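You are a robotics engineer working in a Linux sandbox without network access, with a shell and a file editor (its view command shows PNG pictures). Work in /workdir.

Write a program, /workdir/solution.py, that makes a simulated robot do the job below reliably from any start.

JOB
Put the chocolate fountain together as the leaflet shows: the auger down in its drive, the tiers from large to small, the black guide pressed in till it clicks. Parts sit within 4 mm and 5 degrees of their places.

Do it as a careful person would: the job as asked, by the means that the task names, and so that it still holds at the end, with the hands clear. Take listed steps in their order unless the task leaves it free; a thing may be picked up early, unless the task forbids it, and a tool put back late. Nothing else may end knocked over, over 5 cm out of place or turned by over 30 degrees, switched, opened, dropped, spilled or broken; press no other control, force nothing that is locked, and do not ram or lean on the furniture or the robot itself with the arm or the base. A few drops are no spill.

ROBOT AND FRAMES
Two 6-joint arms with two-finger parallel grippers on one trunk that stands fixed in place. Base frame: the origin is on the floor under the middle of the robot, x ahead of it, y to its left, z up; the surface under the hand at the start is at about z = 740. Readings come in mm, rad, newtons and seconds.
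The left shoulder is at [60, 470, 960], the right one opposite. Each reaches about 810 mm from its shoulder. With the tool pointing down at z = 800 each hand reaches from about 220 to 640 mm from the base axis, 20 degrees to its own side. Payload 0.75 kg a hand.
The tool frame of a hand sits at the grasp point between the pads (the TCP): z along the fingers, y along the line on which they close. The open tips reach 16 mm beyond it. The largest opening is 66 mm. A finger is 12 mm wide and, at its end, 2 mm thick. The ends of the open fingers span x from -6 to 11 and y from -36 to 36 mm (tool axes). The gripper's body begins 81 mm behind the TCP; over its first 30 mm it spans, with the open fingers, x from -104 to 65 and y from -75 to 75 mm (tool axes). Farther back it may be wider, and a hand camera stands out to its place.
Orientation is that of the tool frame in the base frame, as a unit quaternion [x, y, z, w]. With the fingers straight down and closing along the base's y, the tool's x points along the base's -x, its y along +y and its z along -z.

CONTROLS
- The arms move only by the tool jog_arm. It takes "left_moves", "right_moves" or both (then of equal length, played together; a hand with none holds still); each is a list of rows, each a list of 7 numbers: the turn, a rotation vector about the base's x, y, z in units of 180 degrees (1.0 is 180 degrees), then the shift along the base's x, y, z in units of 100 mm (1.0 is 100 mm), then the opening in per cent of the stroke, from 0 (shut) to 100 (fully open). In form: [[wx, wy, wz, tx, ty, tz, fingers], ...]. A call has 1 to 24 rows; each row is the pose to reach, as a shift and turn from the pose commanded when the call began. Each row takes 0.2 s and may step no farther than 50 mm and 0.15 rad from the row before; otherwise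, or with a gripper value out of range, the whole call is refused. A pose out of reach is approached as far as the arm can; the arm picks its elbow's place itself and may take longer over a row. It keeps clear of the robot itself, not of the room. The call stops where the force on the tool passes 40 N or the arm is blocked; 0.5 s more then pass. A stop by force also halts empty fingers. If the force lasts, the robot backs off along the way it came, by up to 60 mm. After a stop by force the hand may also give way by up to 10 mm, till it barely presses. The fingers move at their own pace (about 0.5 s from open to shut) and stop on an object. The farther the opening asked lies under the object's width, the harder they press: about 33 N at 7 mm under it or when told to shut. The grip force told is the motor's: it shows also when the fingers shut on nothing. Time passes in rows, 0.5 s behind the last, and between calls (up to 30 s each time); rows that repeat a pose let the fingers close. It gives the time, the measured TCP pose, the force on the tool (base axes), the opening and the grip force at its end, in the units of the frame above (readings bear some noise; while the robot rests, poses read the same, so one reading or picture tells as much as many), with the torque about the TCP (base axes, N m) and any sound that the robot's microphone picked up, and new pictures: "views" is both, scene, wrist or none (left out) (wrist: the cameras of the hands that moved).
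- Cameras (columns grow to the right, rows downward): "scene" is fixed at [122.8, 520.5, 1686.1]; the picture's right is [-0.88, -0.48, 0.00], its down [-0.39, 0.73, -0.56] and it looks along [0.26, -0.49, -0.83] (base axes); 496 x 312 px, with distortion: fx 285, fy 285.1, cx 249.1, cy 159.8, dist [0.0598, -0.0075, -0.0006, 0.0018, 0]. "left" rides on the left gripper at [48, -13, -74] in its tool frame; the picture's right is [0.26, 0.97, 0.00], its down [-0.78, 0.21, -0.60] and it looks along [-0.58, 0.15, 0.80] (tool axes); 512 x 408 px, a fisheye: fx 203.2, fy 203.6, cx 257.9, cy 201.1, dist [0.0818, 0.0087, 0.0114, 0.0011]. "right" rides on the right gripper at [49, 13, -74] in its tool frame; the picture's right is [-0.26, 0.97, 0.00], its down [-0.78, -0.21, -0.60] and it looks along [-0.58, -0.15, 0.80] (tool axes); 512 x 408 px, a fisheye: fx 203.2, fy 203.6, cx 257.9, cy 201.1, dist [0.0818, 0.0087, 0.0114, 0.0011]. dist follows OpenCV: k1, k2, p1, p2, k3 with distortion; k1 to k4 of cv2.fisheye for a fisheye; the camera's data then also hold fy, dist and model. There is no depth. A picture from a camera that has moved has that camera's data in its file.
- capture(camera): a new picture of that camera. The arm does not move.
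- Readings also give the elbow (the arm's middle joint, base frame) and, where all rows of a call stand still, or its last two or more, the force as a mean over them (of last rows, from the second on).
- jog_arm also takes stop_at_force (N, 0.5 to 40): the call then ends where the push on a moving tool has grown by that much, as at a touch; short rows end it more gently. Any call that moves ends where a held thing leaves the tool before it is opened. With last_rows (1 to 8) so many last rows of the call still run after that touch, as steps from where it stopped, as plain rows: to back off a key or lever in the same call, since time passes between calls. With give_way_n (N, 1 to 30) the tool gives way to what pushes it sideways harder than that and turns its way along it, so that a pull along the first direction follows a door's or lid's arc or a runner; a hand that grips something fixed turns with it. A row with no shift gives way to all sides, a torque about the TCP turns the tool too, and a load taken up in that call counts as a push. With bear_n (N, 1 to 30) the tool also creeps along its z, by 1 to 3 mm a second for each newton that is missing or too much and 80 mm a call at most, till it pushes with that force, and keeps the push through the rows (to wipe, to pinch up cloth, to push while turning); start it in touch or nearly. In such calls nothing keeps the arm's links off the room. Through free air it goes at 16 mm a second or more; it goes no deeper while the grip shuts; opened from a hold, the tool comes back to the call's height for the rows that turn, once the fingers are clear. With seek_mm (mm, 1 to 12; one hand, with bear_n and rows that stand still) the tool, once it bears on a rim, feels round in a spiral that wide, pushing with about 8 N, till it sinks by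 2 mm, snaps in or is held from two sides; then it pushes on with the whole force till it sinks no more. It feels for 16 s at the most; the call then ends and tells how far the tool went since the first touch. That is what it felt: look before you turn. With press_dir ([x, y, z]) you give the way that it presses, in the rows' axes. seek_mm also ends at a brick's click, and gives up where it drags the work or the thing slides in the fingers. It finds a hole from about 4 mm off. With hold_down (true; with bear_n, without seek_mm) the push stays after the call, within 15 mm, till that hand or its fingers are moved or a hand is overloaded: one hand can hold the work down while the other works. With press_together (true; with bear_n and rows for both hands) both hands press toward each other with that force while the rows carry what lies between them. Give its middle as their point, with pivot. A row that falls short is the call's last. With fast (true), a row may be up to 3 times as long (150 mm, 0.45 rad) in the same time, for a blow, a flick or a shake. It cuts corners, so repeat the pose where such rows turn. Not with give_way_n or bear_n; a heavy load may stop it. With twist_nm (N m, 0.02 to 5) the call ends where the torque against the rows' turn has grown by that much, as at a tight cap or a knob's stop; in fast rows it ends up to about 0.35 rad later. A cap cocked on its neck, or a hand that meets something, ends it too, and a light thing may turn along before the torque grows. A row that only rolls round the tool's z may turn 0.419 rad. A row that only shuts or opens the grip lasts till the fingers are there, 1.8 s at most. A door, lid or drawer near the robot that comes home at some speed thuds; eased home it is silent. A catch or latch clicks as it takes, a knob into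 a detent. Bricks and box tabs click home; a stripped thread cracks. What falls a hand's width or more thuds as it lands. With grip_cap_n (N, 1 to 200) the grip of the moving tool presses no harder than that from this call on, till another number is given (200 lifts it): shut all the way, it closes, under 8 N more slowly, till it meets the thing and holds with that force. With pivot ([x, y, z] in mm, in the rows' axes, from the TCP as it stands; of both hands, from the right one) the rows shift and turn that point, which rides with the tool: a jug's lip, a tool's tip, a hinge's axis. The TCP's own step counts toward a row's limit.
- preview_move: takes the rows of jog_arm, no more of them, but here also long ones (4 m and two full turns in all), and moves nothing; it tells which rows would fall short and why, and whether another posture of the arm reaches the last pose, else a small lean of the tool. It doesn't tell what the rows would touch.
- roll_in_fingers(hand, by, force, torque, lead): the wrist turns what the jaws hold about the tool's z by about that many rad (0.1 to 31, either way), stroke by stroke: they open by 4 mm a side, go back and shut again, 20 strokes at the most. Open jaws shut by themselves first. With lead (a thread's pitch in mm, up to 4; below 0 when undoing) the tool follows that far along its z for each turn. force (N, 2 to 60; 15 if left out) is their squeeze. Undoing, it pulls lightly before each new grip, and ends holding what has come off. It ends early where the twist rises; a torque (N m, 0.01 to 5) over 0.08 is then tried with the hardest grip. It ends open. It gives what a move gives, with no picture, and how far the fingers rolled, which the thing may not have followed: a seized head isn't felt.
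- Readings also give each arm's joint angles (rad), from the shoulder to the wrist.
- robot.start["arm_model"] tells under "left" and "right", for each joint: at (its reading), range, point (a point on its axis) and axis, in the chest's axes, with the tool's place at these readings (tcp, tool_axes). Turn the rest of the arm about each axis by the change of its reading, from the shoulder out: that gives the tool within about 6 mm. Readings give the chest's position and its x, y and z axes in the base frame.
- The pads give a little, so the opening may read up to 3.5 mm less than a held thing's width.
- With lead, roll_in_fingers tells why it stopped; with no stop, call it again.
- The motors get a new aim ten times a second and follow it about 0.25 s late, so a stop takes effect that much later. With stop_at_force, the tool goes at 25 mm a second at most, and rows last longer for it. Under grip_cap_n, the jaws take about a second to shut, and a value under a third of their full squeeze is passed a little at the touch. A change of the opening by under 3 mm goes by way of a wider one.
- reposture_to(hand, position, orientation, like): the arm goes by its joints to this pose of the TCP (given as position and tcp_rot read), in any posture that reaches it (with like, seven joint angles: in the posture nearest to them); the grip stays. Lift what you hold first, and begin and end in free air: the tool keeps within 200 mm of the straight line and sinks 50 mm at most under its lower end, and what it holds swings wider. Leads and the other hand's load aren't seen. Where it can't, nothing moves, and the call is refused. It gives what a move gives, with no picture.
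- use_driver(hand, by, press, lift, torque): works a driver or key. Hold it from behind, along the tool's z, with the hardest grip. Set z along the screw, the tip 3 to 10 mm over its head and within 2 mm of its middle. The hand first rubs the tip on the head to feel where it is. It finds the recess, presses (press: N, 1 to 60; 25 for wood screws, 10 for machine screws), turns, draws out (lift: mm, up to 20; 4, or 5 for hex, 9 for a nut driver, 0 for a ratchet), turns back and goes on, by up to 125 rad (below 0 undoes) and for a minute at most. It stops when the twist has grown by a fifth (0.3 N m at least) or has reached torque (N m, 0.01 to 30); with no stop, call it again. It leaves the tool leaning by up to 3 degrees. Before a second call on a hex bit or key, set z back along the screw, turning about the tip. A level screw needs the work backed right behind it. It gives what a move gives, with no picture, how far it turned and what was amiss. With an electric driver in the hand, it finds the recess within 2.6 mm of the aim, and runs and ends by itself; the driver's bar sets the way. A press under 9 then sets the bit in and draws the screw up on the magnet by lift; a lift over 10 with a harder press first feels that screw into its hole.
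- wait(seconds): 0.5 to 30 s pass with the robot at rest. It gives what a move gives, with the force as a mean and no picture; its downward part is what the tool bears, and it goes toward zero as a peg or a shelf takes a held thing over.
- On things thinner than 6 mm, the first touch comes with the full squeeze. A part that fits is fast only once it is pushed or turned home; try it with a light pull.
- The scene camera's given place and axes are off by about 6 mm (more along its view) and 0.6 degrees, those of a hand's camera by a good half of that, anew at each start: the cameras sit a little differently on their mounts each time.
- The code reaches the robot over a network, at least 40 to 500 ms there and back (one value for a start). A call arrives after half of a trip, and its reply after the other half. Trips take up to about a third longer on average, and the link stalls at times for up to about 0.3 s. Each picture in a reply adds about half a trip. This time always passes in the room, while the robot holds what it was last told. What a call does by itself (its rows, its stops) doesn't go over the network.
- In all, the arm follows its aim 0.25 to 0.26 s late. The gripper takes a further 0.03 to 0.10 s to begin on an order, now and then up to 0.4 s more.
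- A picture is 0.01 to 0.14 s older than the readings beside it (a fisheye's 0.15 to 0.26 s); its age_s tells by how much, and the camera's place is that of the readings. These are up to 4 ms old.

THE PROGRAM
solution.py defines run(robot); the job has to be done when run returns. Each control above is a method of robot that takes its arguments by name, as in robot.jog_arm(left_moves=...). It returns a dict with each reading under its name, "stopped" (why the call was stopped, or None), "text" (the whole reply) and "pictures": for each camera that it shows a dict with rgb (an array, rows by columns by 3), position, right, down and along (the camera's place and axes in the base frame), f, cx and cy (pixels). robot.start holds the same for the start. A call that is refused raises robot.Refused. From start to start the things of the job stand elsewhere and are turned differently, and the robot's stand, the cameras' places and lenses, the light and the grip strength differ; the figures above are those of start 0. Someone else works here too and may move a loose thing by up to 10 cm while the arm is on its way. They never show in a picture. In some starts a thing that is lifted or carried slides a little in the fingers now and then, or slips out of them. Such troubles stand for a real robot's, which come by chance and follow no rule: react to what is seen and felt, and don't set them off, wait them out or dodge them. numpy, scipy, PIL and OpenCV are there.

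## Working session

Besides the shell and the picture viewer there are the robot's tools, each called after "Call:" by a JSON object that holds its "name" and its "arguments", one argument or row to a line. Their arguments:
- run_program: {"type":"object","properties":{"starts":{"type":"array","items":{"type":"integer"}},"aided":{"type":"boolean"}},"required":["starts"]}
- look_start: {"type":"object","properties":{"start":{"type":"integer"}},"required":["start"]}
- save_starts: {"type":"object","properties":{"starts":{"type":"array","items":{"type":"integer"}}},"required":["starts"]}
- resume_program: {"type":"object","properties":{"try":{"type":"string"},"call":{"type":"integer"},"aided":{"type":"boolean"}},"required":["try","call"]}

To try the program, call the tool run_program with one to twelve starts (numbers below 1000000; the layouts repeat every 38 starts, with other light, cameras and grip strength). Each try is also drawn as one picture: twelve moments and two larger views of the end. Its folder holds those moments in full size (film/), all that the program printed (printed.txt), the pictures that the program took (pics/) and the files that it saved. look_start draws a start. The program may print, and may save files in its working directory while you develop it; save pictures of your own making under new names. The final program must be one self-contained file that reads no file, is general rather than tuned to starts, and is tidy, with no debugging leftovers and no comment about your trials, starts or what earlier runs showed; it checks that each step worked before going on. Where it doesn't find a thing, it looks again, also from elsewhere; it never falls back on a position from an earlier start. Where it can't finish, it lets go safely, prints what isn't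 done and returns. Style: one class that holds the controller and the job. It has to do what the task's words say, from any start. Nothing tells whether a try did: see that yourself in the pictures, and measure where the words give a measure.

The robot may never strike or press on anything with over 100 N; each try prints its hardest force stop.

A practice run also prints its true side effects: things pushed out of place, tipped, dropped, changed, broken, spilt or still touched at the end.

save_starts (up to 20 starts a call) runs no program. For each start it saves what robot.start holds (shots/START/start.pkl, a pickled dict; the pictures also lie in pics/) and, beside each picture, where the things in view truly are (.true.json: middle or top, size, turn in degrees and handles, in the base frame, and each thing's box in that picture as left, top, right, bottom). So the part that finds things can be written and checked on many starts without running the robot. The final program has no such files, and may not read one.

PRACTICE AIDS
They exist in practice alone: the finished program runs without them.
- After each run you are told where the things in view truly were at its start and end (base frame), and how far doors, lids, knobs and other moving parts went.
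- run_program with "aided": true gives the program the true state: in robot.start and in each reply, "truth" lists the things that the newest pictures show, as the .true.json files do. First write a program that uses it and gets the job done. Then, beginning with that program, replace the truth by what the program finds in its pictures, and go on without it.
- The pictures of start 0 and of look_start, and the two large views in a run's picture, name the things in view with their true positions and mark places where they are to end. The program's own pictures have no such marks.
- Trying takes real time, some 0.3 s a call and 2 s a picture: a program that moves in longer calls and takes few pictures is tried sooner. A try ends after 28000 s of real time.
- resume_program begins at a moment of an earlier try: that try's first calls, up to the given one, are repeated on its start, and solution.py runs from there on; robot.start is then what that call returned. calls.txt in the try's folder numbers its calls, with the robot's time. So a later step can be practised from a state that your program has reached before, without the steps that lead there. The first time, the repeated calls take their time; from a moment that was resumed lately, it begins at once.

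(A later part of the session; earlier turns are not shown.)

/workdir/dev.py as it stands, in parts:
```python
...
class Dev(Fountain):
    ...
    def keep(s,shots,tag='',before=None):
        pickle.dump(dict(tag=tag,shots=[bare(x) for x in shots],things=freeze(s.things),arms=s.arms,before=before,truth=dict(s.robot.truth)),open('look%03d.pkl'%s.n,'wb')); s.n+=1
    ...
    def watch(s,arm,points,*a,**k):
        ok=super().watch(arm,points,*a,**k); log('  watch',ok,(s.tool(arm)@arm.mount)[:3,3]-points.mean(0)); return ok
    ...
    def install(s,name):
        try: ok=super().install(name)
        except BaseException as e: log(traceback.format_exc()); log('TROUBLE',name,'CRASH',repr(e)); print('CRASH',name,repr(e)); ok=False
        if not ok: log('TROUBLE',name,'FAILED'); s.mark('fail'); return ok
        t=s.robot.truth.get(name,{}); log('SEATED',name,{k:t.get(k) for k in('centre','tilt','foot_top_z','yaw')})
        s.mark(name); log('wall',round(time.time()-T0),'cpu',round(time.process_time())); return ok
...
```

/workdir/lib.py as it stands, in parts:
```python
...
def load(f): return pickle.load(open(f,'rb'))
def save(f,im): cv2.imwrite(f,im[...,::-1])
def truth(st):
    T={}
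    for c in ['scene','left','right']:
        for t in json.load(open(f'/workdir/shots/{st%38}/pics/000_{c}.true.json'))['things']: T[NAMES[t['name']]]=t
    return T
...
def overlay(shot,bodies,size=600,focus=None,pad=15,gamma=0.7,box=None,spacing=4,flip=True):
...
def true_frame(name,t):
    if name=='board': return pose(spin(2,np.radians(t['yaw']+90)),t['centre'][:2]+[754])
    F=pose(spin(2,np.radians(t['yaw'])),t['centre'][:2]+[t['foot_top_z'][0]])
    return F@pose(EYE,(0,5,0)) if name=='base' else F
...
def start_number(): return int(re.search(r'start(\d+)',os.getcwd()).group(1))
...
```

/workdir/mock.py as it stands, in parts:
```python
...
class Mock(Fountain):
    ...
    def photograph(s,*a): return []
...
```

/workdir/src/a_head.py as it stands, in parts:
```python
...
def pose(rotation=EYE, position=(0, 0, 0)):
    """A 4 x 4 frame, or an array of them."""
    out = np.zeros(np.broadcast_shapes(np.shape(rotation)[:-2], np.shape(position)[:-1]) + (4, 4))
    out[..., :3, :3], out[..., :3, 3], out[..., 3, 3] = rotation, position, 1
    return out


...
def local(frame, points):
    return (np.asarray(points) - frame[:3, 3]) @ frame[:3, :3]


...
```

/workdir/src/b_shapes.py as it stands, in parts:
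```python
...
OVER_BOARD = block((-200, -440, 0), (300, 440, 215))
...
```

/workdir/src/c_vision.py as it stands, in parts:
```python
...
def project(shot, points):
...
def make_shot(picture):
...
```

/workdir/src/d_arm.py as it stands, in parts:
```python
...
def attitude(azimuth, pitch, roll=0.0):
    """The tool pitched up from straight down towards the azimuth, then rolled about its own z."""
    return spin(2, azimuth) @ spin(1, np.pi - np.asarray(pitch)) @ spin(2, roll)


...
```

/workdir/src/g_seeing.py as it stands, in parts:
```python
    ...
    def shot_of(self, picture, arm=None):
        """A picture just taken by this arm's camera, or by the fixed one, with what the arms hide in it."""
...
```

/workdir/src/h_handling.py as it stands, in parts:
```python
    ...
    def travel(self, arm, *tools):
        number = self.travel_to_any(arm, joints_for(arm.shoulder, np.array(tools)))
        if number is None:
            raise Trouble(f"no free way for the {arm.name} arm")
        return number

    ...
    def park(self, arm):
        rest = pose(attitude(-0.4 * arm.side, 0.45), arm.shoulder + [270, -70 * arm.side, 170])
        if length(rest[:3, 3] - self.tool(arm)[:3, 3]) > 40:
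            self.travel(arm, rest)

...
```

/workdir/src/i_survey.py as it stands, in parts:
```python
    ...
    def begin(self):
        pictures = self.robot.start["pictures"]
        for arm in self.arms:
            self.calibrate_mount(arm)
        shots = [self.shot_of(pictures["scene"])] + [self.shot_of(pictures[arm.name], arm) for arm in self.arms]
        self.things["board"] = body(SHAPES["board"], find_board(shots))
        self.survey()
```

Call:
{"name": "run_program", "arguments": {
  "starts": [39,40,41,43,44,46,47,48,49,50,51,52]
}}

```text
start 39: the program ran to its end; ended at 948 s after 515 calls; force stops 0; side effects: none; picture: runs/028_start39/film.png
truly, at the start (base frame, mm): fountain base middle [510.0, 182.0, 802.0], turned 2.0 degrees; fountain basin middle [553.0, 395.0, 773.0], turned 83.0 degrees; fountain column middle [631.0, -247.0, 846.0], turned -31.0 degrees; fountain auger middle [546.0, -212.0, 861.0], turned -89.0 degrees; large tier middle [403.0, -247.0, 775.0], turned 166.0 degrees; middle tier middle [348.0, -61.0, 772.0], turned 79.0 degrees; small tier middle [359.0, 230.0, 771.0], turned -89.0 degrees; fountain crown middle [296.0, 410.0, 768.0], turned -47.0 degrees; auger guide middle [389.0, 65.0, 771.0], turned 150.0 degrees; auger holder middle [546.0, -212.0, 776.0], turned -89.0 degrees; walnut serving board middle [466.0, 102.0, 747.0], turned -89.0 degrees
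truly, at the end (base frame, mm): fountain base middle [510.0, 182.0, 802.0], turned 2.0 degrees; fountain basin middle [511.0, 188.0, 848.0], turned 59.0 degrees; fountain column middle [511.0, 188.0, 924.0], turned 67.0 degrees; large tier middle [512.0, 187.0, 903.0], turned 138.0 degrees; middle tier middle [511.0, 187.0, 945.0], turned 102.0 degrees; small tier middle [511.0, 187.0, 984.0], turned -109.0 degrees; fountain crown middle [511.0, 188.0, 1019.0], turned -128.0 degrees; auger guide middle [508.0, 189.0, 1031.0], turned 160.0 degrees
The fountain is assembled and its guide has clicked.

start 40: the program ran to its end; ended at 772 s after 455 calls; force stops 0; side effects: none; picture: runs/028_start40/film.png
truly, at the start (base frame, mm): fountain base middle [553.0, 39.0, 802.0], turned -135.0 degrees; fountain basin middle [580.0, 388.0, 773.0], turned -13.0 degrees; fountain column middle [577.0, -132.0, 846.0], turned -54.0 degrees; fountain auger middle [548.0, -211.0, 861.0], turned -90.0 degrees; large tier middle [371.0, -200.0, 775.0], turned 47.0 degrees; middle tier middle [347.0, -18.0, 772.0], turned -169.0 degrees; small tier middle [356.0, 216.0, 771.0], turned -164.0 degrees; fountain crown middle [319.0, 400.0, 768.0], turned 144.0 degrees; auger guide middle [429.0, 306.0, 771.0], turned -169.0 degrees; auger holder middle [548.0, -211.0, 776.0], turned -90.0 degrees; walnut serving board middle [472.0, 104.0, 747.0], turned -90.0 degrees
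truly, at the end (base frame, mm): fountain base middle [553.0, 39.0, 802.0], turned -135.0 degrees; fountain basin middle [557.0, 35.0, 848.0], turned -20.0 degrees; fountain column middle [557.0, 35.0, 924.0], turned -16.0 degrees; large tier middle [557.0, 35.0, 903.0], turned -6.0 degrees; middle tier middle [557.0, 35.0, 945.0], turned -155.0 degrees; small tier middle [557.0, 35.0, 984.0], turned 122.0 degrees; fountain crown middle [557.0, 35.0, 1019.0], turned -157.0 degrees; auger guide middle [556.0, 32.0, 1031.0], turned -111.0 degrees
The fountain is assembled and its guide has clicked.

start 41: the program ran to its end; ended at 1125 s after 581 calls; force stops 0; side effects: none; picture: runs/028_start41/film.png
truly, at the start (base frame, mm): fountain base middle [541.0, 130.0, 802.0], turned -77.0 degrees; fountain basin middle [568.0, 373.0, 773.0], turned -16.0 degrees; fountain column middle [516.0, -92.0, 846.0], turned -178.0 degrees; fountain auger middle [548.0, -210.0, 861.0], turned -90.0 degrees; large tier middle [352.0, -266.0, 775.0], turned -35.0 degrees; middle tier middle [341.0, -25.0, 772.0], turned 88.0 degrees; small tier middle [376.0, 301.0, 771.0], turned 118.0 degrees; fountain crown middle [375.0, 419.0, 768.0], turned -89.0 degrees; auger guide middle [558.0, -8.0, 771.0], turned 59.0 degrees; walnut serving board middle [470.0, 104.0, 747.0], turned -90.0 degrees; auger holder middle [548.0, -210.0, 776.0], turned -90.0 degrees
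truly, at the end (base frame, mm): fountain base middle [541.0, 130.0, 802.0], turned -77.0 degrees; fountain basin middle [546.0, 130.0, 848.0], turned -31.0 degrees; fountain column middle [546.0, 130.0, 924.0], turned -128.0 degrees; large tier middle [547.0, 130.0, 903.0], turned -115.0 degrees; middle tier middle [546.0, 130.0, 945.0], turned 90.0 degrees; small tier middle [546.0, 130.0, 984.0], turned 165.0 degrees; fountain crown middle [546.0, 130.0, 1019.0], turned -54.0 degrees; auger guide middle [544.0, 133.0, 1031.0], turned 125.0 degrees
middle: the left arm was stopped: stopped in row 10 (left hand): the held thing left the tool; the commanded pose is now the measured one
small: the left arm was stopped: stopped in row 8 (left hand): the held thing left the tool; the commanded pose is now the measured one
The fountain is assembled and its guide has clicked.

start 43: the program ran to its end; ended at 843 s after 451 calls; force stops 0; side effects: none; picture: runs/028_start43/film.png
truly, at the start (base frame, mm): fountain base middle [533.0, 43.0, 802.0], turned 145.0 degrees; fountain basin middle [528.0, 342.0, 773.0], turned 91.0 degrees; fountain column middle [582.0, -157.0, 846.0], turned -138.0 degrees; fountain auger middle [498.0, -205.0, 861.0], turned -90.0 degrees; large tier middle [353.0, -205.0, 775.0], turned -90.0 degrees; middle tier middle [323.0, 3.0, 772.0], turned -166.0 degrees; small tier middle [300.0, 249.0, 771.0], turned -18.0 degrees; fountain crown middle [318.0, 133.0, 768.0], turned 49.0 degrees; auger guide middle [523.0, 196.0, 771.0], turned -41.0 degrees; auger holder middle [498.0, -205.0, 776.0], turned -90.0 degrees; walnut serving board middle [423.0, 110.0, 747.0], turned -90.0 degrees
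truly, at the end (base frame, mm): fountain base middle [533.0, 42.0, 802.0], turned 145.0 degrees; fountain basin middle [530.0, 37.0, 848.0], turned 81.0 degrees; fountain column middle [530.0, 37.0, 924.0], turned -76.0 degrees; large tier middle [530.0, 37.0, 903.0], turned -126.0 degrees; middle tier middle [530.0, 37.0, 945.0], turned 159.0 degrees; small tier middle [530.0, 37.0, 984.0], turned 43.0 degrees; fountain crown middle [530.0, 37.0, 1019.0], turned 111.0 degrees; auger guide middle [534.0, 37.0, 1031.0], turned -2.0 degrees; auger holder middle [498.0, -205.0, 776.0], turned -90.0 degrees
The fountain is assembled and its guide has clicked.

start 44: the program ran to its end; ended at 796 s after 454 calls; force stops 0; side effects: none; picture: runs/028_start44/film.png
truly, at the start (base frame, mm): fountain base middle [548.0, 21.0, 802.0], turned -90.0 degrees; fountain basin middle [570.0, 229.0, 773.0], turned -82.0 degrees; fountain column middle [495.0, -109.0, 846.0], turned 171.0 degrees; fountain auger middle [542.0, -294.0, 861.0], turned -90.0 degrees; large tier middle [374.0, -328.0, 775.0], turned -32.0 degrees; middle tier middle [373.0, -81.0, 772.0], turned -1.0 degrees; small tier middle [348.0, 72.0, 771.0], turned 32.0 degrees; fountain crown middle [319.0, 217.0, 768.0], turned -112.0 degrees; auger guide middle [515.0, -212.0, 771.0], turned -62.0 degrees; walnut serving board middle [469.0, 21.0, 747.0], turned -90.0 degrees; auger holder middle [542.0, -294.0, 776.0], turned -90.0 degrees
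truly, at the end (base frame, mm): fountain base middle [548.0, 21.0, 802.0], turned -90.0 degrees; fountain basin middle [554.0, 21.0, 848.0], turned -109.0 degrees; fountain column middle [554.0, 21.0, 924.0], turned -167.0 degrees; large tier middle [554.0, 21.0, 903.0], turned -77.0 degrees; middle tier middle [554.0, 21.0, 945.0], turned -40.0 degrees; small tier middle [554.0, 20.0, 984.0], turned 92.0 degrees; fountain crown middle [554.0, 21.0, 1019.0], turned -28.0 degrees; auger guide middle [558.0, 21.0, 1031.0], turned -3.0 degrees; auger holder middle [542.0, -294.0, 776.0], turned -90.0 degrees
The fountain is assembled and its guide has clicked.

start 46: the program ran to its end; ended at 926 s after 492 calls; force stops 0; side effects: none; picture: runs/028_start46/film.png
truly, at the start (base frame, mm): fountain base middle [516.0, 69.0, 802.0], turned 4.0 degrees; fountain basin middle [543.0, 312.0, 773.0], turned -11.0 degrees; fountain column middle [316.0, 53.0, 846.0], turned 81.0 degrees; fountain auger middle [574.0, -237.0, 861.0], turned -87.0 degrees; large tier middle [438.0, -272.0, 775.0], turned 72.0 degrees; middle tier middle [369.0, -83.0, 772.0], turned 92.0 degrees; small tier middle [331.0, 169.0, 771.0], turned -85.0 degrees; fountain crown middle [352.0, 401.0, 768.0], turned 55.0 degrees; auger guide middle [336.0, 250.0, 771.0], turned -166.0 degrees; walnut serving board middle [483.0, 73.0, 747.0], turned -87.0 degrees; auger holder middle [574.0, -238.0, 776.0], turned -87.0 degrees
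truly, at the end (base frame, mm): fountain base middle [516.0, 69.0, 802.0], turned 4.0 degrees; fountain basin middle [517.0, 74.0, 848.0], turned -23.0 degrees; fountain column middle [516.0, 74.0, 924.0], turned 133.0 degrees; large tier middle [516.0, 74.0, 903.0], turned 38.0 degrees; middle tier middle [517.0, 73.0, 945.0], turned 113.0 degrees; small tier middle [516.0, 74.0, 984.0], turned -165.0 degrees; fountain crown middle [516.0, 74.0, 1019.0], turned -27.0 degrees; auger guide middle [514.0, 77.0, 1031.0], turned 127.0 degrees
middle: the left arm was stopped: stopped in row 10 (left hand): the held thing left the tool; the commanded pose is now the measured one
The fountain is assembled and its guide has clicked.

start 47: the program ran to its end; ended at 791 s after 454 calls; force stops 0; side effects: none; picture: runs/028_start47/film.png
truly, at the start (base frame, mm): fountain base middle [551.0, 10.0, 802.0], turned -90.0 degrees; fountain basin middle [561.0, 250.0, 773.0], turned 147.0 degrees; fountain column middle [636.0, -136.0, 846.0], turned 131.0 degrees; fountain auger middle [547.0, -305.0, 861.0], turned -90.0 degrees; large tier middle [362.0, -357.0, 775.0], turned -101.0 degrees; middle tier middle [388.0, -99.0, 772.0], turned -102.0 degrees; small tier middle [336.0, 207.0, 771.0], turned -21.0 degrees; fountain crown middle [333.0, 314.0, 768.0], turned -125.0 degrees; auger guide middle [410.0, 66.0, 771.0], turned 101.0 degrees; walnut serving board middle [471.0, 10.0, 747.0], turned -90.0 degrees; auger holder middle [547.0, -305.0, 776.0], turned -90.0 degrees
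truly, at the end (base frame, mm): fountain base middle [551.0, 10.0, 802.0], turned -90.0 degrees; fountain basin middle [557.0, 10.0, 848.0], turned 106.0 degrees; fountain column middle [556.0, 10.0, 924.0], turned 151.0 degrees; large tier middle [556.0, 10.0, 903.0], turned -6.0 degrees; middle tier middle [557.0, 10.0, 945.0], turned -139.0 degrees; small tier middle [557.0, 11.0, 984.0], turned -117.0 degrees; fountain crown middle [557.0, 10.0, 1019.0], turned -50.0 degrees; auger guide middle [558.0, 13.0, 1031.0], turned 74.0 degrees; auger holder middle [548.0, -304.0, 776.0], turned -90.0 degrees
The fountain is assembled and its guide has clicked.

start 48: the program ran to its end; ended at 857 s after 449 calls; force stops 0; side effects: none; picture: runs/028_start48/film.png
truly, at the start (base frame, mm): fountain base middle [567.0, 23.0, 802.0], turned -105.0 degrees; fountain basin middle [548.0, 391.0, 773.0], turned 98.0 degrees; fountain column middle [643.0, -177.0, 846.0], turned 40.0 degrees; fountain auger middle [540.0, -216.0, 861.0], turned -91.0 degrees; large tier middle [356.0, -202.0, 775.0], turned -91.0 degrees; middle tier middle [393.0, -50.0, 772.0], turned -91.0 degrees; small tier middle [454.0, 201.0, 771.0], turned 125.0 degrees; fountain crown middle [370.0, 411.0, 768.0], turned -30.0 degrees; auger guide middle [331.0, 131.0, 771.0], turned -171.0 degrees; walnut serving board middle [471.0, 101.0, 747.0], turned -91.0 degrees; auger holder middle [540.0, -216.0, 776.0], turned -91.0 degrees
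truly, at the end (base frame, mm): fountain base middle [567.0, 23.0, 802.0], turned -105.0 degrees; fountain basin middle [572.0, 21.0, 848.0], turned 95.0 degrees; fountain column middle [571.0, 21.0, 924.0], turned 27.0 degrees; large tier middle [572.0, 22.0, 903.0], turned -148.0 degrees; middle tier middle [571.0, 21.0, 945.0], turned -83.0 degrees; small tier middle [571.0, 21.0, 984.0], turned 168.0 degrees; fountain crown middle [571.0, 21.0, 1019.0], turned 25.0 degrees; auger guide middle [572.0, 18.0, 1031.0], turned -75.0 degrees
The fountain is assembled and its guide has clicked.

start 49: the program ran to its end; ended at 926 s after 458 calls; force stops 0; side effects: none; picture: runs/028_start49/film.png
truly, at the start (base frame, mm): fountain base middle [512.0, -30.0, 802.0], turned 62.0 degrees; fountain basin middle [493.0, 248.0, 773.0], turned -6.0 degrees; fountain column middle [354.0, -193.0, 846.0], turned 174.0 degrees; fountain auger middle [490.0, -294.0, 861.0], turned -91.0 degrees; large tier middle [347.0, -360.0, 775.0], turned -66.0 degrees; middle tier middle [314.0, -39.0, 772.0], turned 169.0 degrees; small tier middle [290.0, 161.0, 771.0], turned -34.0 degrees; fountain crown middle [301.0, 337.0, 768.0], turned -33.0 degrees; auger guide middle [363.0, 61.0, 771.0], turned 40.0 degrees; walnut serving board middle [420.0, 22.0, 747.0], turned -91.0 degrees; auger holder middle [490.0, -294.0, 776.0], turned -91.0 degrees
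truly, at the end (base frame, mm): fountain base middle [512.0, -30.0, 802.0], turned 62.0 degrees; fountain basin middle [507.0, -28.0, 848.0], turned -1.0 degrees; fountain column middle [507.0, -28.0, 924.0], turned -146.0 degrees; large tier middle [507.0, -27.0, 903.0], turned 13.0 degrees; middle tier middle [507.0, -28.0, 945.0], turned 157.0 degrees; small tier middle [507.0, -27.0, 984.0], turned 27.0 degrees; fountain crown middle [507.0, -28.0, 1019.0], turned 37.0 degrees; auger guide middle [510.0, -25.0, 1031.0], turned 44.0 degrees; auger holder middle [490.0, -294.0, 776.0], turned -91.0 degrees
The fountain is assembled and its guide has clicked.

start 50: the program ran to its end; ended at 930 s after 496 calls; force stops 0; side effects: none; picture: runs/028_start50/film.png
truly, at the start (base frame, mm): fountain base middle [519.0, 133.0, 802.0], turned -90.0 degrees; fountain basin middle [490.0, 348.0, 773.0], turned -90.0 degrees; fountain column middle [562.0, -54.0, 846.0], turned -37.0 degrees; fountain auger middle [513.0, -182.0, 861.0], turned -90.0 degrees; large tier middle [370.0, -258.0, 775.0], turned 73.0 degrees; middle tier middle [385.0, -50.0, 772.0], turned -87.0 degrees; small tier middle [296.0, 274.0, 771.0], turned -59.0 degrees; fountain crown middle [343.0, 435.0, 768.0], turned 26.0 degrees; auger guide middle [521.0, 14.0, 771.0], turned -159.0 degrees; walnut serving board middle [439.0, 134.0, 747.0], turned -90.0 degrees; auger holder middle [513.0, -182.0, 776.0], turned -90.0 degrees; fountain leaflet middle [743.0, 85.0, 873.0], turned -88.0 degrees
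truly, at the end (base frame, mm): fountain base middle [519.0, 133.0, 802.0], turned -90.0 degrees; fountain basin middle [525.0, 133.0, 848.0], turned -100.0 degrees; fountain column middle [525.0, 133.0, 924.0], turned 15.0 degrees; large tier middle [525.0, 133.0, 903.0], turned 22.0 degrees; middle tier middle [525.0, 134.0, 945.0], turned -64.0 degrees; small tier middle [525.0, 134.0, 984.0], turned 9.0 degrees; fountain crown middle [525.0, 133.0, 1019.0], turned 57.0 degrees; auger guide middle [526.0, 130.0, 1031.0], turned -74.0 degrees
The fountain is assembled and its guide has clicked.

start 51: the program ran to its end; ended at 1476 s after 837 calls; force stops 0; side effects: none; picture: runs/028_start51/film.png
truly, at the start (base frame, mm): fountain base middle [580.0, 195.0, 802.0], turned -89.0 degrees; fountain basin middle [493.0, 502.0, 773.0], turned 1.0 degrees; fountain column middle [587.0, 44.0, 846.0], turned 151.0 degrees; fountain auger middle [581.0, -120.0, 861.0], turned -89.0 degrees; large tier middle [442.0, -212.0, 775.0], turned -86.0 degrees; middle tier middle [404.0, 37.0, 772.0], turned 89.0 degrees; small tier middle [426.0, 290.0, 771.0], turned -162.0 degrees; fountain crown middle [329.0, 428.0, 768.0], turned 48.0 degrees; auger guide middle [363.0, 134.0, 771.0], turned 80.0 degrees; auger holder middle [581.0, -120.0, 776.0], turned -89.0 degrees; walnut serving board middle [500.0, 193.0, 747.0], turned -89.0 degrees
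truly, at the end (base frame, mm): fountain base middle [580.0, 194.0, 802.0], turned -89.0 degrees; fountain basin middle [586.0, 194.0, 848.0], turned -14.0 degrees; fountain column middle [586.0, 193.0, 924.0], turned 136.0 degrees; large tier middle [587.0, 193.0, 903.0], turned -44.0 degrees; middle tier middle [587.0, 193.0, 945.0], turned 89.0 degrees; small tier middle [587.0, 194.0, 984.0], turned -118.0 degrees; fountain crown middle [586.0, 193.0, 1019.0], turned -35.0 degrees; auger guide middle [588.0, 196.0, 1031.0], turned 58.0 degrees
auger: the auger does not slide on
auger: the auger does not slide on
auger: the auger does not slide on
auger: the auger does not slide on
The fountain is assembled and its guide has clicked.

start 52: the program ran to its end; ended at 983 s after 555 calls; force stops 0; side effects: none; picture: runs/028_start52/film.png
truly, at the start (base frame, mm): fountain base middle [566.0, 85.0, 802.0], turned -168.0 degrees; fountain basin middle [527.0, 356.0, 773.0], turned 91.0 degrees; fountain column middle [577.0, -284.0, 846.0], turned -141.0 degrees; fountain auger middle [548.0, -205.0, 861.0], turned -90.0 degrees; large tier middle [394.0, -250.0, 775.0], turned -19.0 degrees; middle tier middle [347.0, -13.0, 772.0], turned -38.0 degrees; small tier middle [368.0, 240.0, 771.0], turned -90.0 degrees; fountain crown middle [317.0, 342.0, 768.0], turned -66.0 degrees; auger guide middle [390.0, 125.0, 771.0], turned -178.0 degrees; walnut serving board middle [473.0, 110.0, 747.0], turned -90.0 degrees; auger holder middle [548.0, -205.0, 776.0], turned -90.0 degrees
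truly, at the end (base frame, mm): fountain base middle [566.0, 85.0, 802.0], turned -168.0 degrees; fountain basin middle [567.0, 80.0, 848.0], turned 89.0 degrees; fountain column middle [567.0, 80.0, 924.0], turned -140.0 degrees; large tier middle [567.0, 79.0, 903.0], turned 22.0 degrees; middle tier middle [567.0, 80.0, 945.0], turned -18.0 degrees; small tier middle [567.0, 80.0, 984.0], turned -10.0 degrees; fountain crown middle [567.0, 79.0, 1019.0], turned -2.0 degrees; auger guide middle [565.0, 82.0, 1031.0], turned 137.0 degrees
basin: the basin is not where it was expected
column: the column is not where it was expected
The fountain is assembled and its guide has clicked.
```

```bash
cd /workdir && cp solution.py v1_solution.py && cp -r src src_v1; python - <<'E'
from lib import *
for st in (7,34,33):
    T=truth(st)
    print(st)
    for n,t in T.items(): print('  ',n,{k:v for k,v in t.items() if k not in('name','box')})
E
ls runs/028_start51 runs/028_start51/pics | head -30
```

```text
7
   base {'centre': [541.0, 44.0, 802.0], 'size': [158.0, 168.0, 97.0], 'yaw': -91.0, 'tilt': 0, 'foot_top_z': [754.0, 851.0]}
   basin {'centre': [522.0, 357.0, 773.0], 'size': [194.0, 194.0, 38.0], 'yaw': 71.0, 'tilt': 0, 'foot_top_z': [754.0, 792.0]}
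   column {'centre': [720.0, -135.0, 818.0], 'size': [50.0, 50.0, 185.0], 'yaw': -114.0, 'tilt': 50, 'foot_top_z': [732.0, 904.0]}
   auger {'centre': [532.0, -271.0, 861.0], 'size': [22.0, 22.0, 207.0], 'yaw': -91.0, 'tilt': 0, 'foot_top_z': [758.0, 965.0]}
   large {'centre': [385.0, -349.0, 775.0], 'size': [142.0, 142.0, 41.0], 'yaw': -88.0, 'tilt': 0, 'foot_top_z': [754.0, 795.0]}
   middle {'centre': [354.0, -76.0, 772.0], 'size': [114.0, 114.0, 37.0], 'yaw': 155.0, 'tilt': 0, 'foot_top_z': [754.0, 791.0]}
   small {'centre': [358.0, 176.0, 771.0], 'size': [86.0, 86.0, 34.0], 'yaw': -91.0, 'tilt': 0, 'foot_top_z': [754.0, 788.0]}
   crown {'centre': [305.0, 320.0, 768.0], 'size': [54.0, 54.0, 28.0], 'yaw': -91.0, 'tilt': 0, 'foot_top_z': [754.0, 782.0]}
   guide {'centre': [427.0, 78.0, 771.0], 'size': [27.0, 31.0, 34.0], 'yaw': -94.0, 'tilt': 0, 'foot_top_z': [754.0, 788.0]}
   holder {'centre': [532.0, -271.0, 776.0], 'size': [60.0, 60.0, 45.0], 'yaw': -91.0, 'tilt': 0, 'foot_top_z': [754.0, 799.0]}
   board {'centre': [461.0, 45.0, 747.0], 'size': [840.0, 360.0, 14.0], 'yaw': -91.0, 'tilt': 0, 'foot_top_z': [740.0, 754.0]}
34
   base {'centre': [556.0, 33.0, 802.0], 'size': [158.0, 168.0, 97.0], 'yaw': -89.0, 'tilt': 0, 'foot_top_z': [754.0, 851.0]}
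   basin {'centre': [523.0, 248.0, 773.0], 'size': [194.0, 194.0, 38.0], 'yaw': -89.0, 'tilt': 0, 'foot_top_z': [754.0, 792.0]}
   column {'centre': [777.0, -201.0, 765.0], 'size': [50.0, 50.0, 185.0], 'yaw': 81.0, 'tilt': 90, 'foot_top_z': [731.0, 799.0]}
   auger {'centre': [556.0, -282.0, 861.0], 'size': [22.0, 22.0, 207.0], 'yaw': -89.0, 'tilt': 0, 'foot_top_z': [758.0, 965.0]}
   large {'centre': [375.0, -376.0, 775.0], 'size': [142.0, 142.0, 41.0], 'yaw': -106.0, 'tilt': 0, 'foot_top_z': [754.0, 795.0]}
   middle {'centre': [512.0, -155.0, 772.0], 'size': [114.0, 114.0, 37.0], 'yaw': 166.0, 'tilt': 0, 'foot_top_z': [754.0, 791.0]}
   small {'centre': [362.0, 126.0, 771.0], 'size': [86.0, 86.0, 34.0], 'yaw': 167.0, 'tilt': 0, 'foot_top_z': [754.0, 788.0]}
   crown {'centre': [352.0, 364.0, 768.0], 'size': [54.0, 54.0, 28.0], 'yaw': -10.0, 'tilt': 0, 'foot_top_z': [754.0, 782.0]}
   guide {'centre': [407.0, 2.0, 771.0], 'size': [27.0, 31.0, 34.0], 'yaw': 29.0, 'tilt': 0, 'foot_top_z': [754.0, 788.0]}
   board {'centre': [476.0, 32.0, 747.0], 'size': [840.0, 360.0, 14.0], 'yaw': -89.0, 'tilt': 0, 'foot_top_z': [740.0, 754.0]}
   holder {'centre': [556.0, -282.0, 776.0], 'size': [60.0, 60.0, 45.0], 'yaw': -89.0, 'tilt': 0, 'foot_top_z': [754.0, 799.0]}
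33
   base {'centre': [580.0, -2.0, 802.0], 'size': [158.0, 168.0, 97.0], 'yaw': 137.0, 'tilt': 0, 'foot_top_z': [754.0, 851.0]}
   basin {'centre': [570.0, 249.0, 773.0], 'size': [194.0, 194.0, 38.0], 'yaw': -81.0, 'tilt': 0, 'foot_top_z': [754.0, 792.0]}
   column {'centre': [643.0, -201.0, 846.0], 'size': [50.0, 50.0, 185.0], 'yaw': -83.0, 'tilt': 0, 'foot_top_z': [754.0, 939.0]}
   auger {'centre': [550.0, -238.0, 861.0], 'size': [22.0, 22.0, 207.0], 'yaw': -89.0, 'tilt': 0, 'foot_top_z': [758.0, 965.0]}
   large {'centre': [352.0, -333.0, 772.0], 'size': [142.0, 142.0, 41.0], 'yaw': -10.0, 'tilt': 10, 'foot_top_z': [737.0, 807.0]}
   middle {'centre': [371.0, -110.0, 772.0], 'size': [114.0, 114.0, 37.0], 'yaw': 107.0, 'tilt': 0, 'foot_top_z': [754.0, 791.0]}
   small {'centre': [321.0, 170.0, 771.0], 'size': [86.0, 86.0, 34.0], 'yaw': -100.0, 'tilt': 0, 'foot_top_z': [754.0, 788.0]}
   crown {'centre': [356.0, 386.0, 768.0], 'size': [54.0, 54.0, 28.0], 'yaw': -4.0, 'tilt': 0, 'foot_top_z': [754.0, 782.0]}
   guide {'centre': [409.0, 63.0, 771.0], 'size': [27.0, 31.0, 34.0], 'yaw': 147.0, 'tilt': 0, 'foot_top_z': [754.0, 788.0]}
   board {'centre': [467.0, 75.0, 747.0], 'size': [840.0, 360.0, 14.0], 'yaw': -89.0, 'tilt': 0, 'foot_top_z': [740.0, 754.0]}
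   holder {'centre': [550.0, -238.0, 776.0], 'size': [60.0, 60.0, 45.0], 'yaw': -89.0, 'tilt': 0, 'foot_top_z': [754.0, 799.0]}
runs/028_start51:
calls.txt
film
film.png
pics
printed.txt
solution.py

runs/028_start51/pics:
000_left.json
000_left.png
000_right.json
000_right.png
000_scene.json
000_scene.png
005_left.json
005_left.png
010_right.json
010_right.png
011_scene.json
011_scene.png
015_left.json
015_left.png
018_right.json
018_right.png
019_scene.json
019_scene.png
023_left.json
023_left.png
026_right.json
```

View /workdir/runs/028_start51/film.png

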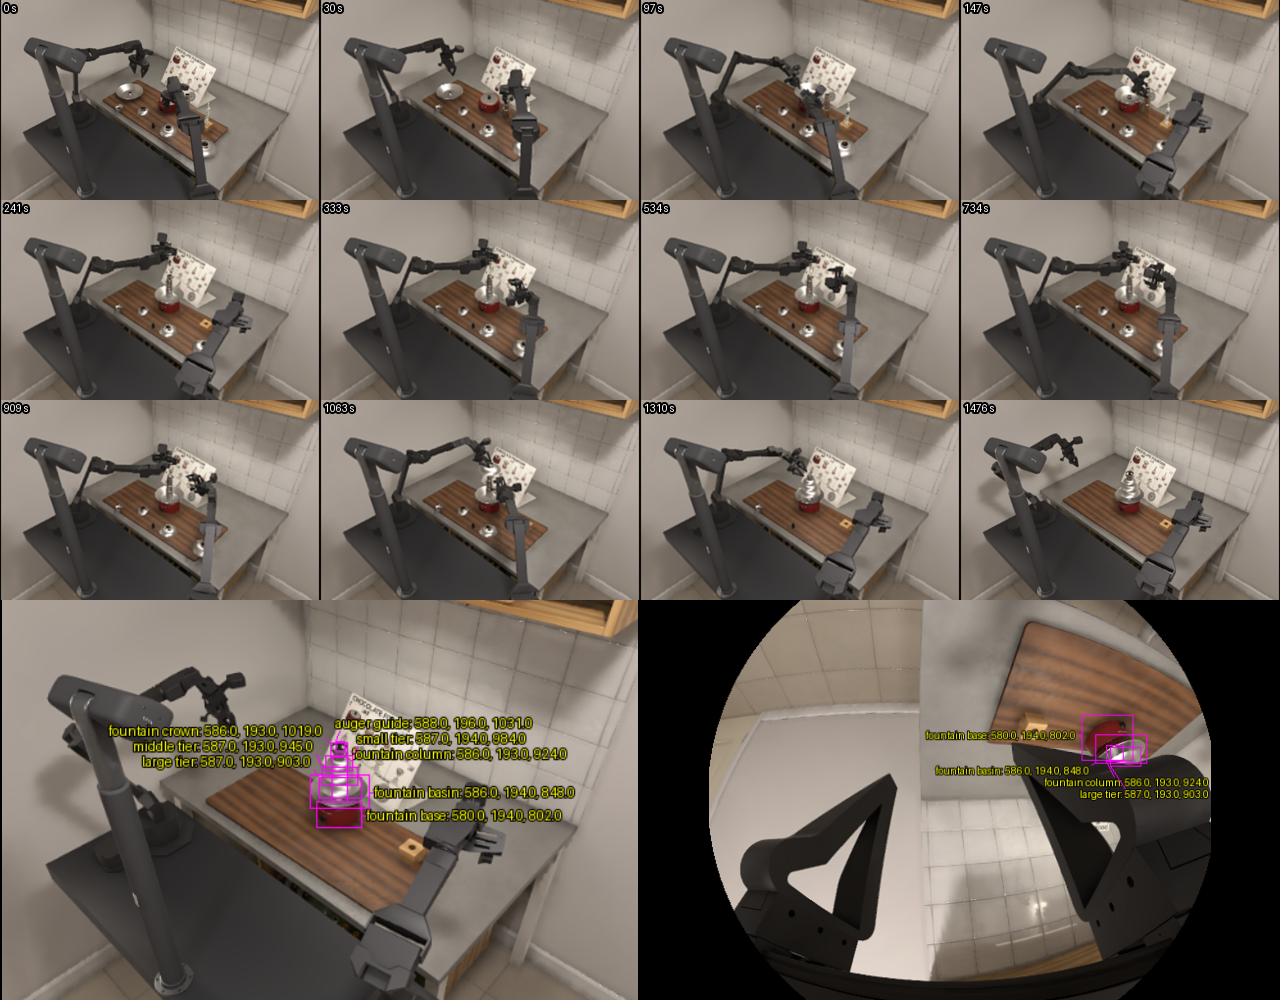

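```bash
cd /workdir && python - <<'E'
from lib import *
ims=[]
for st in (7,34):
    S=load(f'shots/{st}/start.pkl'); sh=make_shot(S['pictures']['scene'])
    T=truth(st); c=project(sh,np.array(T['column']['centre']))
    ims.append(overlay(sh,[],700,box=(c[0],c[1],75),gamma=1))
save('v/a.png',np.hstack(ims))
print(json.load(open('shots/7/pics/000_scene.true.json')).keys())
for st in range(38):
    T=truth(st)
    if 'leaflet' in T: print(st,local(true_frame('board',T['board']),T['leaflet']['centre']),T['leaflet'],T['board']['yaw'])
E
sed -n 150,260p runs/028_start51/calls.txt | cut -c1-150
```

```text
dict_keys(['time_s', 'things'])
150 277.1 s jog_arm
151 278.5 s jog_arm
152 279.5 s wait
153 279.6 s capture
154 279.8 s capture
155 281.6 s jog_arm
156 282.7 s wait
157 282.8 s capture
158 283.1 s capture
159 284.9 s jog_arm
160 287.3 s jog_arm
161 291.6 s jog_arm
162 296.0 s jog_arm
163 300.2 s jog_arm
164 302.4 s jog_arm
165 303.4 s wait
166 303.5 s capture
167 303.7 s capture
168 305.6 s jog_arm
169 307.1 s jog_arm
170 308.1 s wait
171 308.2 s capture
172 308.4 s capture
173 310.4 s jog_arm
174 311.8 s jog_arm
175 313.1 s jog_arm
176 314.5 s jog_arm
177 316.0 s jog_arm
178 318.4 s jog_arm
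179 322.6 s jog_arm
180 326.9 s jog_arm
181 331.2 s jog_arm
182 333.4 s jog_arm
183 334.5 s wait
184 334.5 s capture
185 334.8 s capture
186 336.2 s wait
187 336.3 s capture
188 336.4 s capture
189 338.3 s jog_arm
190 339.7 s jog_arm
191 342.1 s jog_arm
192 346.3 s jog_arm
193 350.5 s jog_arm
194 354.7 s jog_arm
195 356.9 s jog_arm
196 358.0 s wait
197 358.1 s capture
198 358.3 s capture
199 360.3 s jog_arm
200 361.8 s jog_arm
201 363.1 s jog_arm
202 364.6 s jog_arm
203 365.9 s jog_arm
204 367.0 s wait
205 367.1 s capture
206 367.3 s capture
207 369.1 s jog_arm
208 370.2 s wait
209 370.3 s capture
210 370.5 s capture
211 373.4 s jog_arm
212 377.6 s jog_arm
213 381.8 s jog_arm
214 386.0 s jog_arm
215 388.2 s jog_arm
216 389.3 s wait
217 389.4 s capture
218 389.6 s capture
219 391.8 s wait
220 394.0 s jog_arm
221 395.1 s wait
222 395.1 s capture
223 396.8 s jog_arm
224 401.4 s jog_arm
225 405.8 s jog_arm
226 410.2 s jog_arm
227 411.3 s wait
228 411.4 s capture
229 411.6 s capture
230 414.5 s jog_arm
231 415.9 s jog_arm
232 417.3 s jog_arm
233 418.4 s wait
234 418.5 s capture
235 418.7 s capture
236 421.6 s jog_arm
237 425.8 s jog_arm
238 430.0 s jog_arm
239 434.2 s jog_arm
240 436.4 s jog_arm
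241 437.5 s wait
242 437.6 s capture
243 437.8 s capture
244 439.7 s jog_arm
245 440.8 s wait
246 440.9 s capture
247 441.1 s capture
248 443.9 s jog_arm
249 448.1 s jog_arm
250 452.5 s jog_arm
251 456.7 s jog_arm
252 458.9 s jog_arm
253 460.0 s wait
254 460.1 s capture
255 460.3 s capture
256 462.2 s jog_arm
257 463.3 s wait
258 463.4 s capture
259 463.6 s capture
260 465.4 s jog_arm
```

View /workdir/v/a.png

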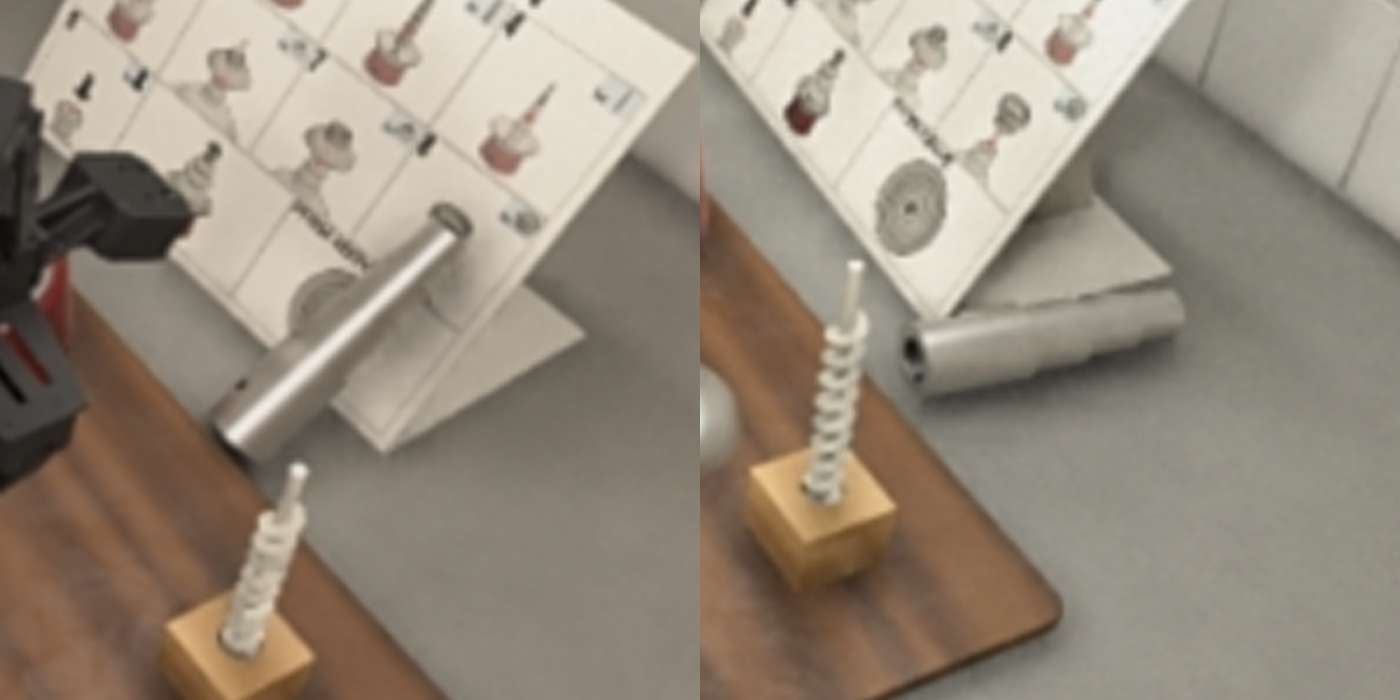

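```bash
cd /workdir && cat off.py sheet.py && cat > solution.py <<'E'
import sys; sys.path.insert(0,'/workdir')
from dev import *
def run(robot):
    f=Dev(robot); st=start_number()%38
    if st not in (7,34):
        f.begin()
        for n in ('basin','column','auger'): f.install(n)
        return
    f.begin(); f.park(f.arms[0]); arm=f.arms[1]
    c=np.array(truth(st)['column']['centre']); shots=[]
    f.keep_out=(OVER_BOARD,)
    for k in range(3):
        f.watch(arm,c+np.array([[-90,0,-20],[60,0,20],[0,40,0],[0,-40,0]]),across=[None,(1,0),(0,1)][k]); shots+=f.photograph(arm)
    f.keep_out=()
    for d,az,p in (((-190,-60,130),20,35),((-170,-130,150),45,25),((-200,0,170),0,30)):
        try: f.travel(arm,pose(attitude(np.radians(az),np.radians(p)),c+d)); shots+=f.photograph(arm)
        except Trouble as e: print(e)
    f.park(arm); shots.append(f.shot_of(f.robot.capture(camera="scene")["pictures"]["scene"]))
    f.keep(shots,'close'); print('close',f.n-1)
E
```

```text
from dev import *
def offline(st,run='025'):
    d=load(glob.glob(f'/workdir/runs/{run}_start{st}/survey.pkl')[0]); S=load(f'/workdir/shots/{st%38}/start.pkl')
    f=Fountain(SimpleNamespace(start=S)); f.arms=d['arms']; shots=[revive(s) for s in d['shots']]
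    for s in shots:
        if not hasattr(s,'arm'): s.arm=None
    f.scene=shots[0].frame; f.things={'board':body(SHAPES['board'],d['board'])}
    return f,shots,{n:true_frame(n,t) for n,t in truth(st).items() if n in SHAPES}
import glob
def replay(path):
    d=load(path); f=Fountain.__new__(Fountain); b=d['before']; f.arms=b['arms']; f.things=thaw(b['things'],False); f.done=['base']; f.scene=np.eye(4)
    shots=[revive(s) for s in d['shots']]
    for s in shots: s.arm=s.arm and [a for a in f.arms if a.name==s.arm.name][0]
    return f,shots,b['args'],d
from lib import *
import sys,glob
run=sorted(glob.glob(f'/workdir/runs/{sys.argv[1]}*'))[-1]; ims=[]; size=int(sys.argv[3]) if len(sys.argv)>3 else 400
for k in eval(sys.argv[2]):
    d=load(f'{run}/look{k:03d}.pkl'); B=thaw(d['things']); names=list(B)
    for s in d['shots']:
        im=overlay(revive(s),list(B.values()),size,focus=[names.index(n) for n in d['tag'][:1]] or None,pad=30,spacing=6); cv2.putText(im,f"{k} {s.arm and s.arm.name}",(4,16),0,.55,(255,0,0),2); ims.append(im)
save('/workdir/v/a.png',tile(ims,min(len(ims),1600//size)))
```

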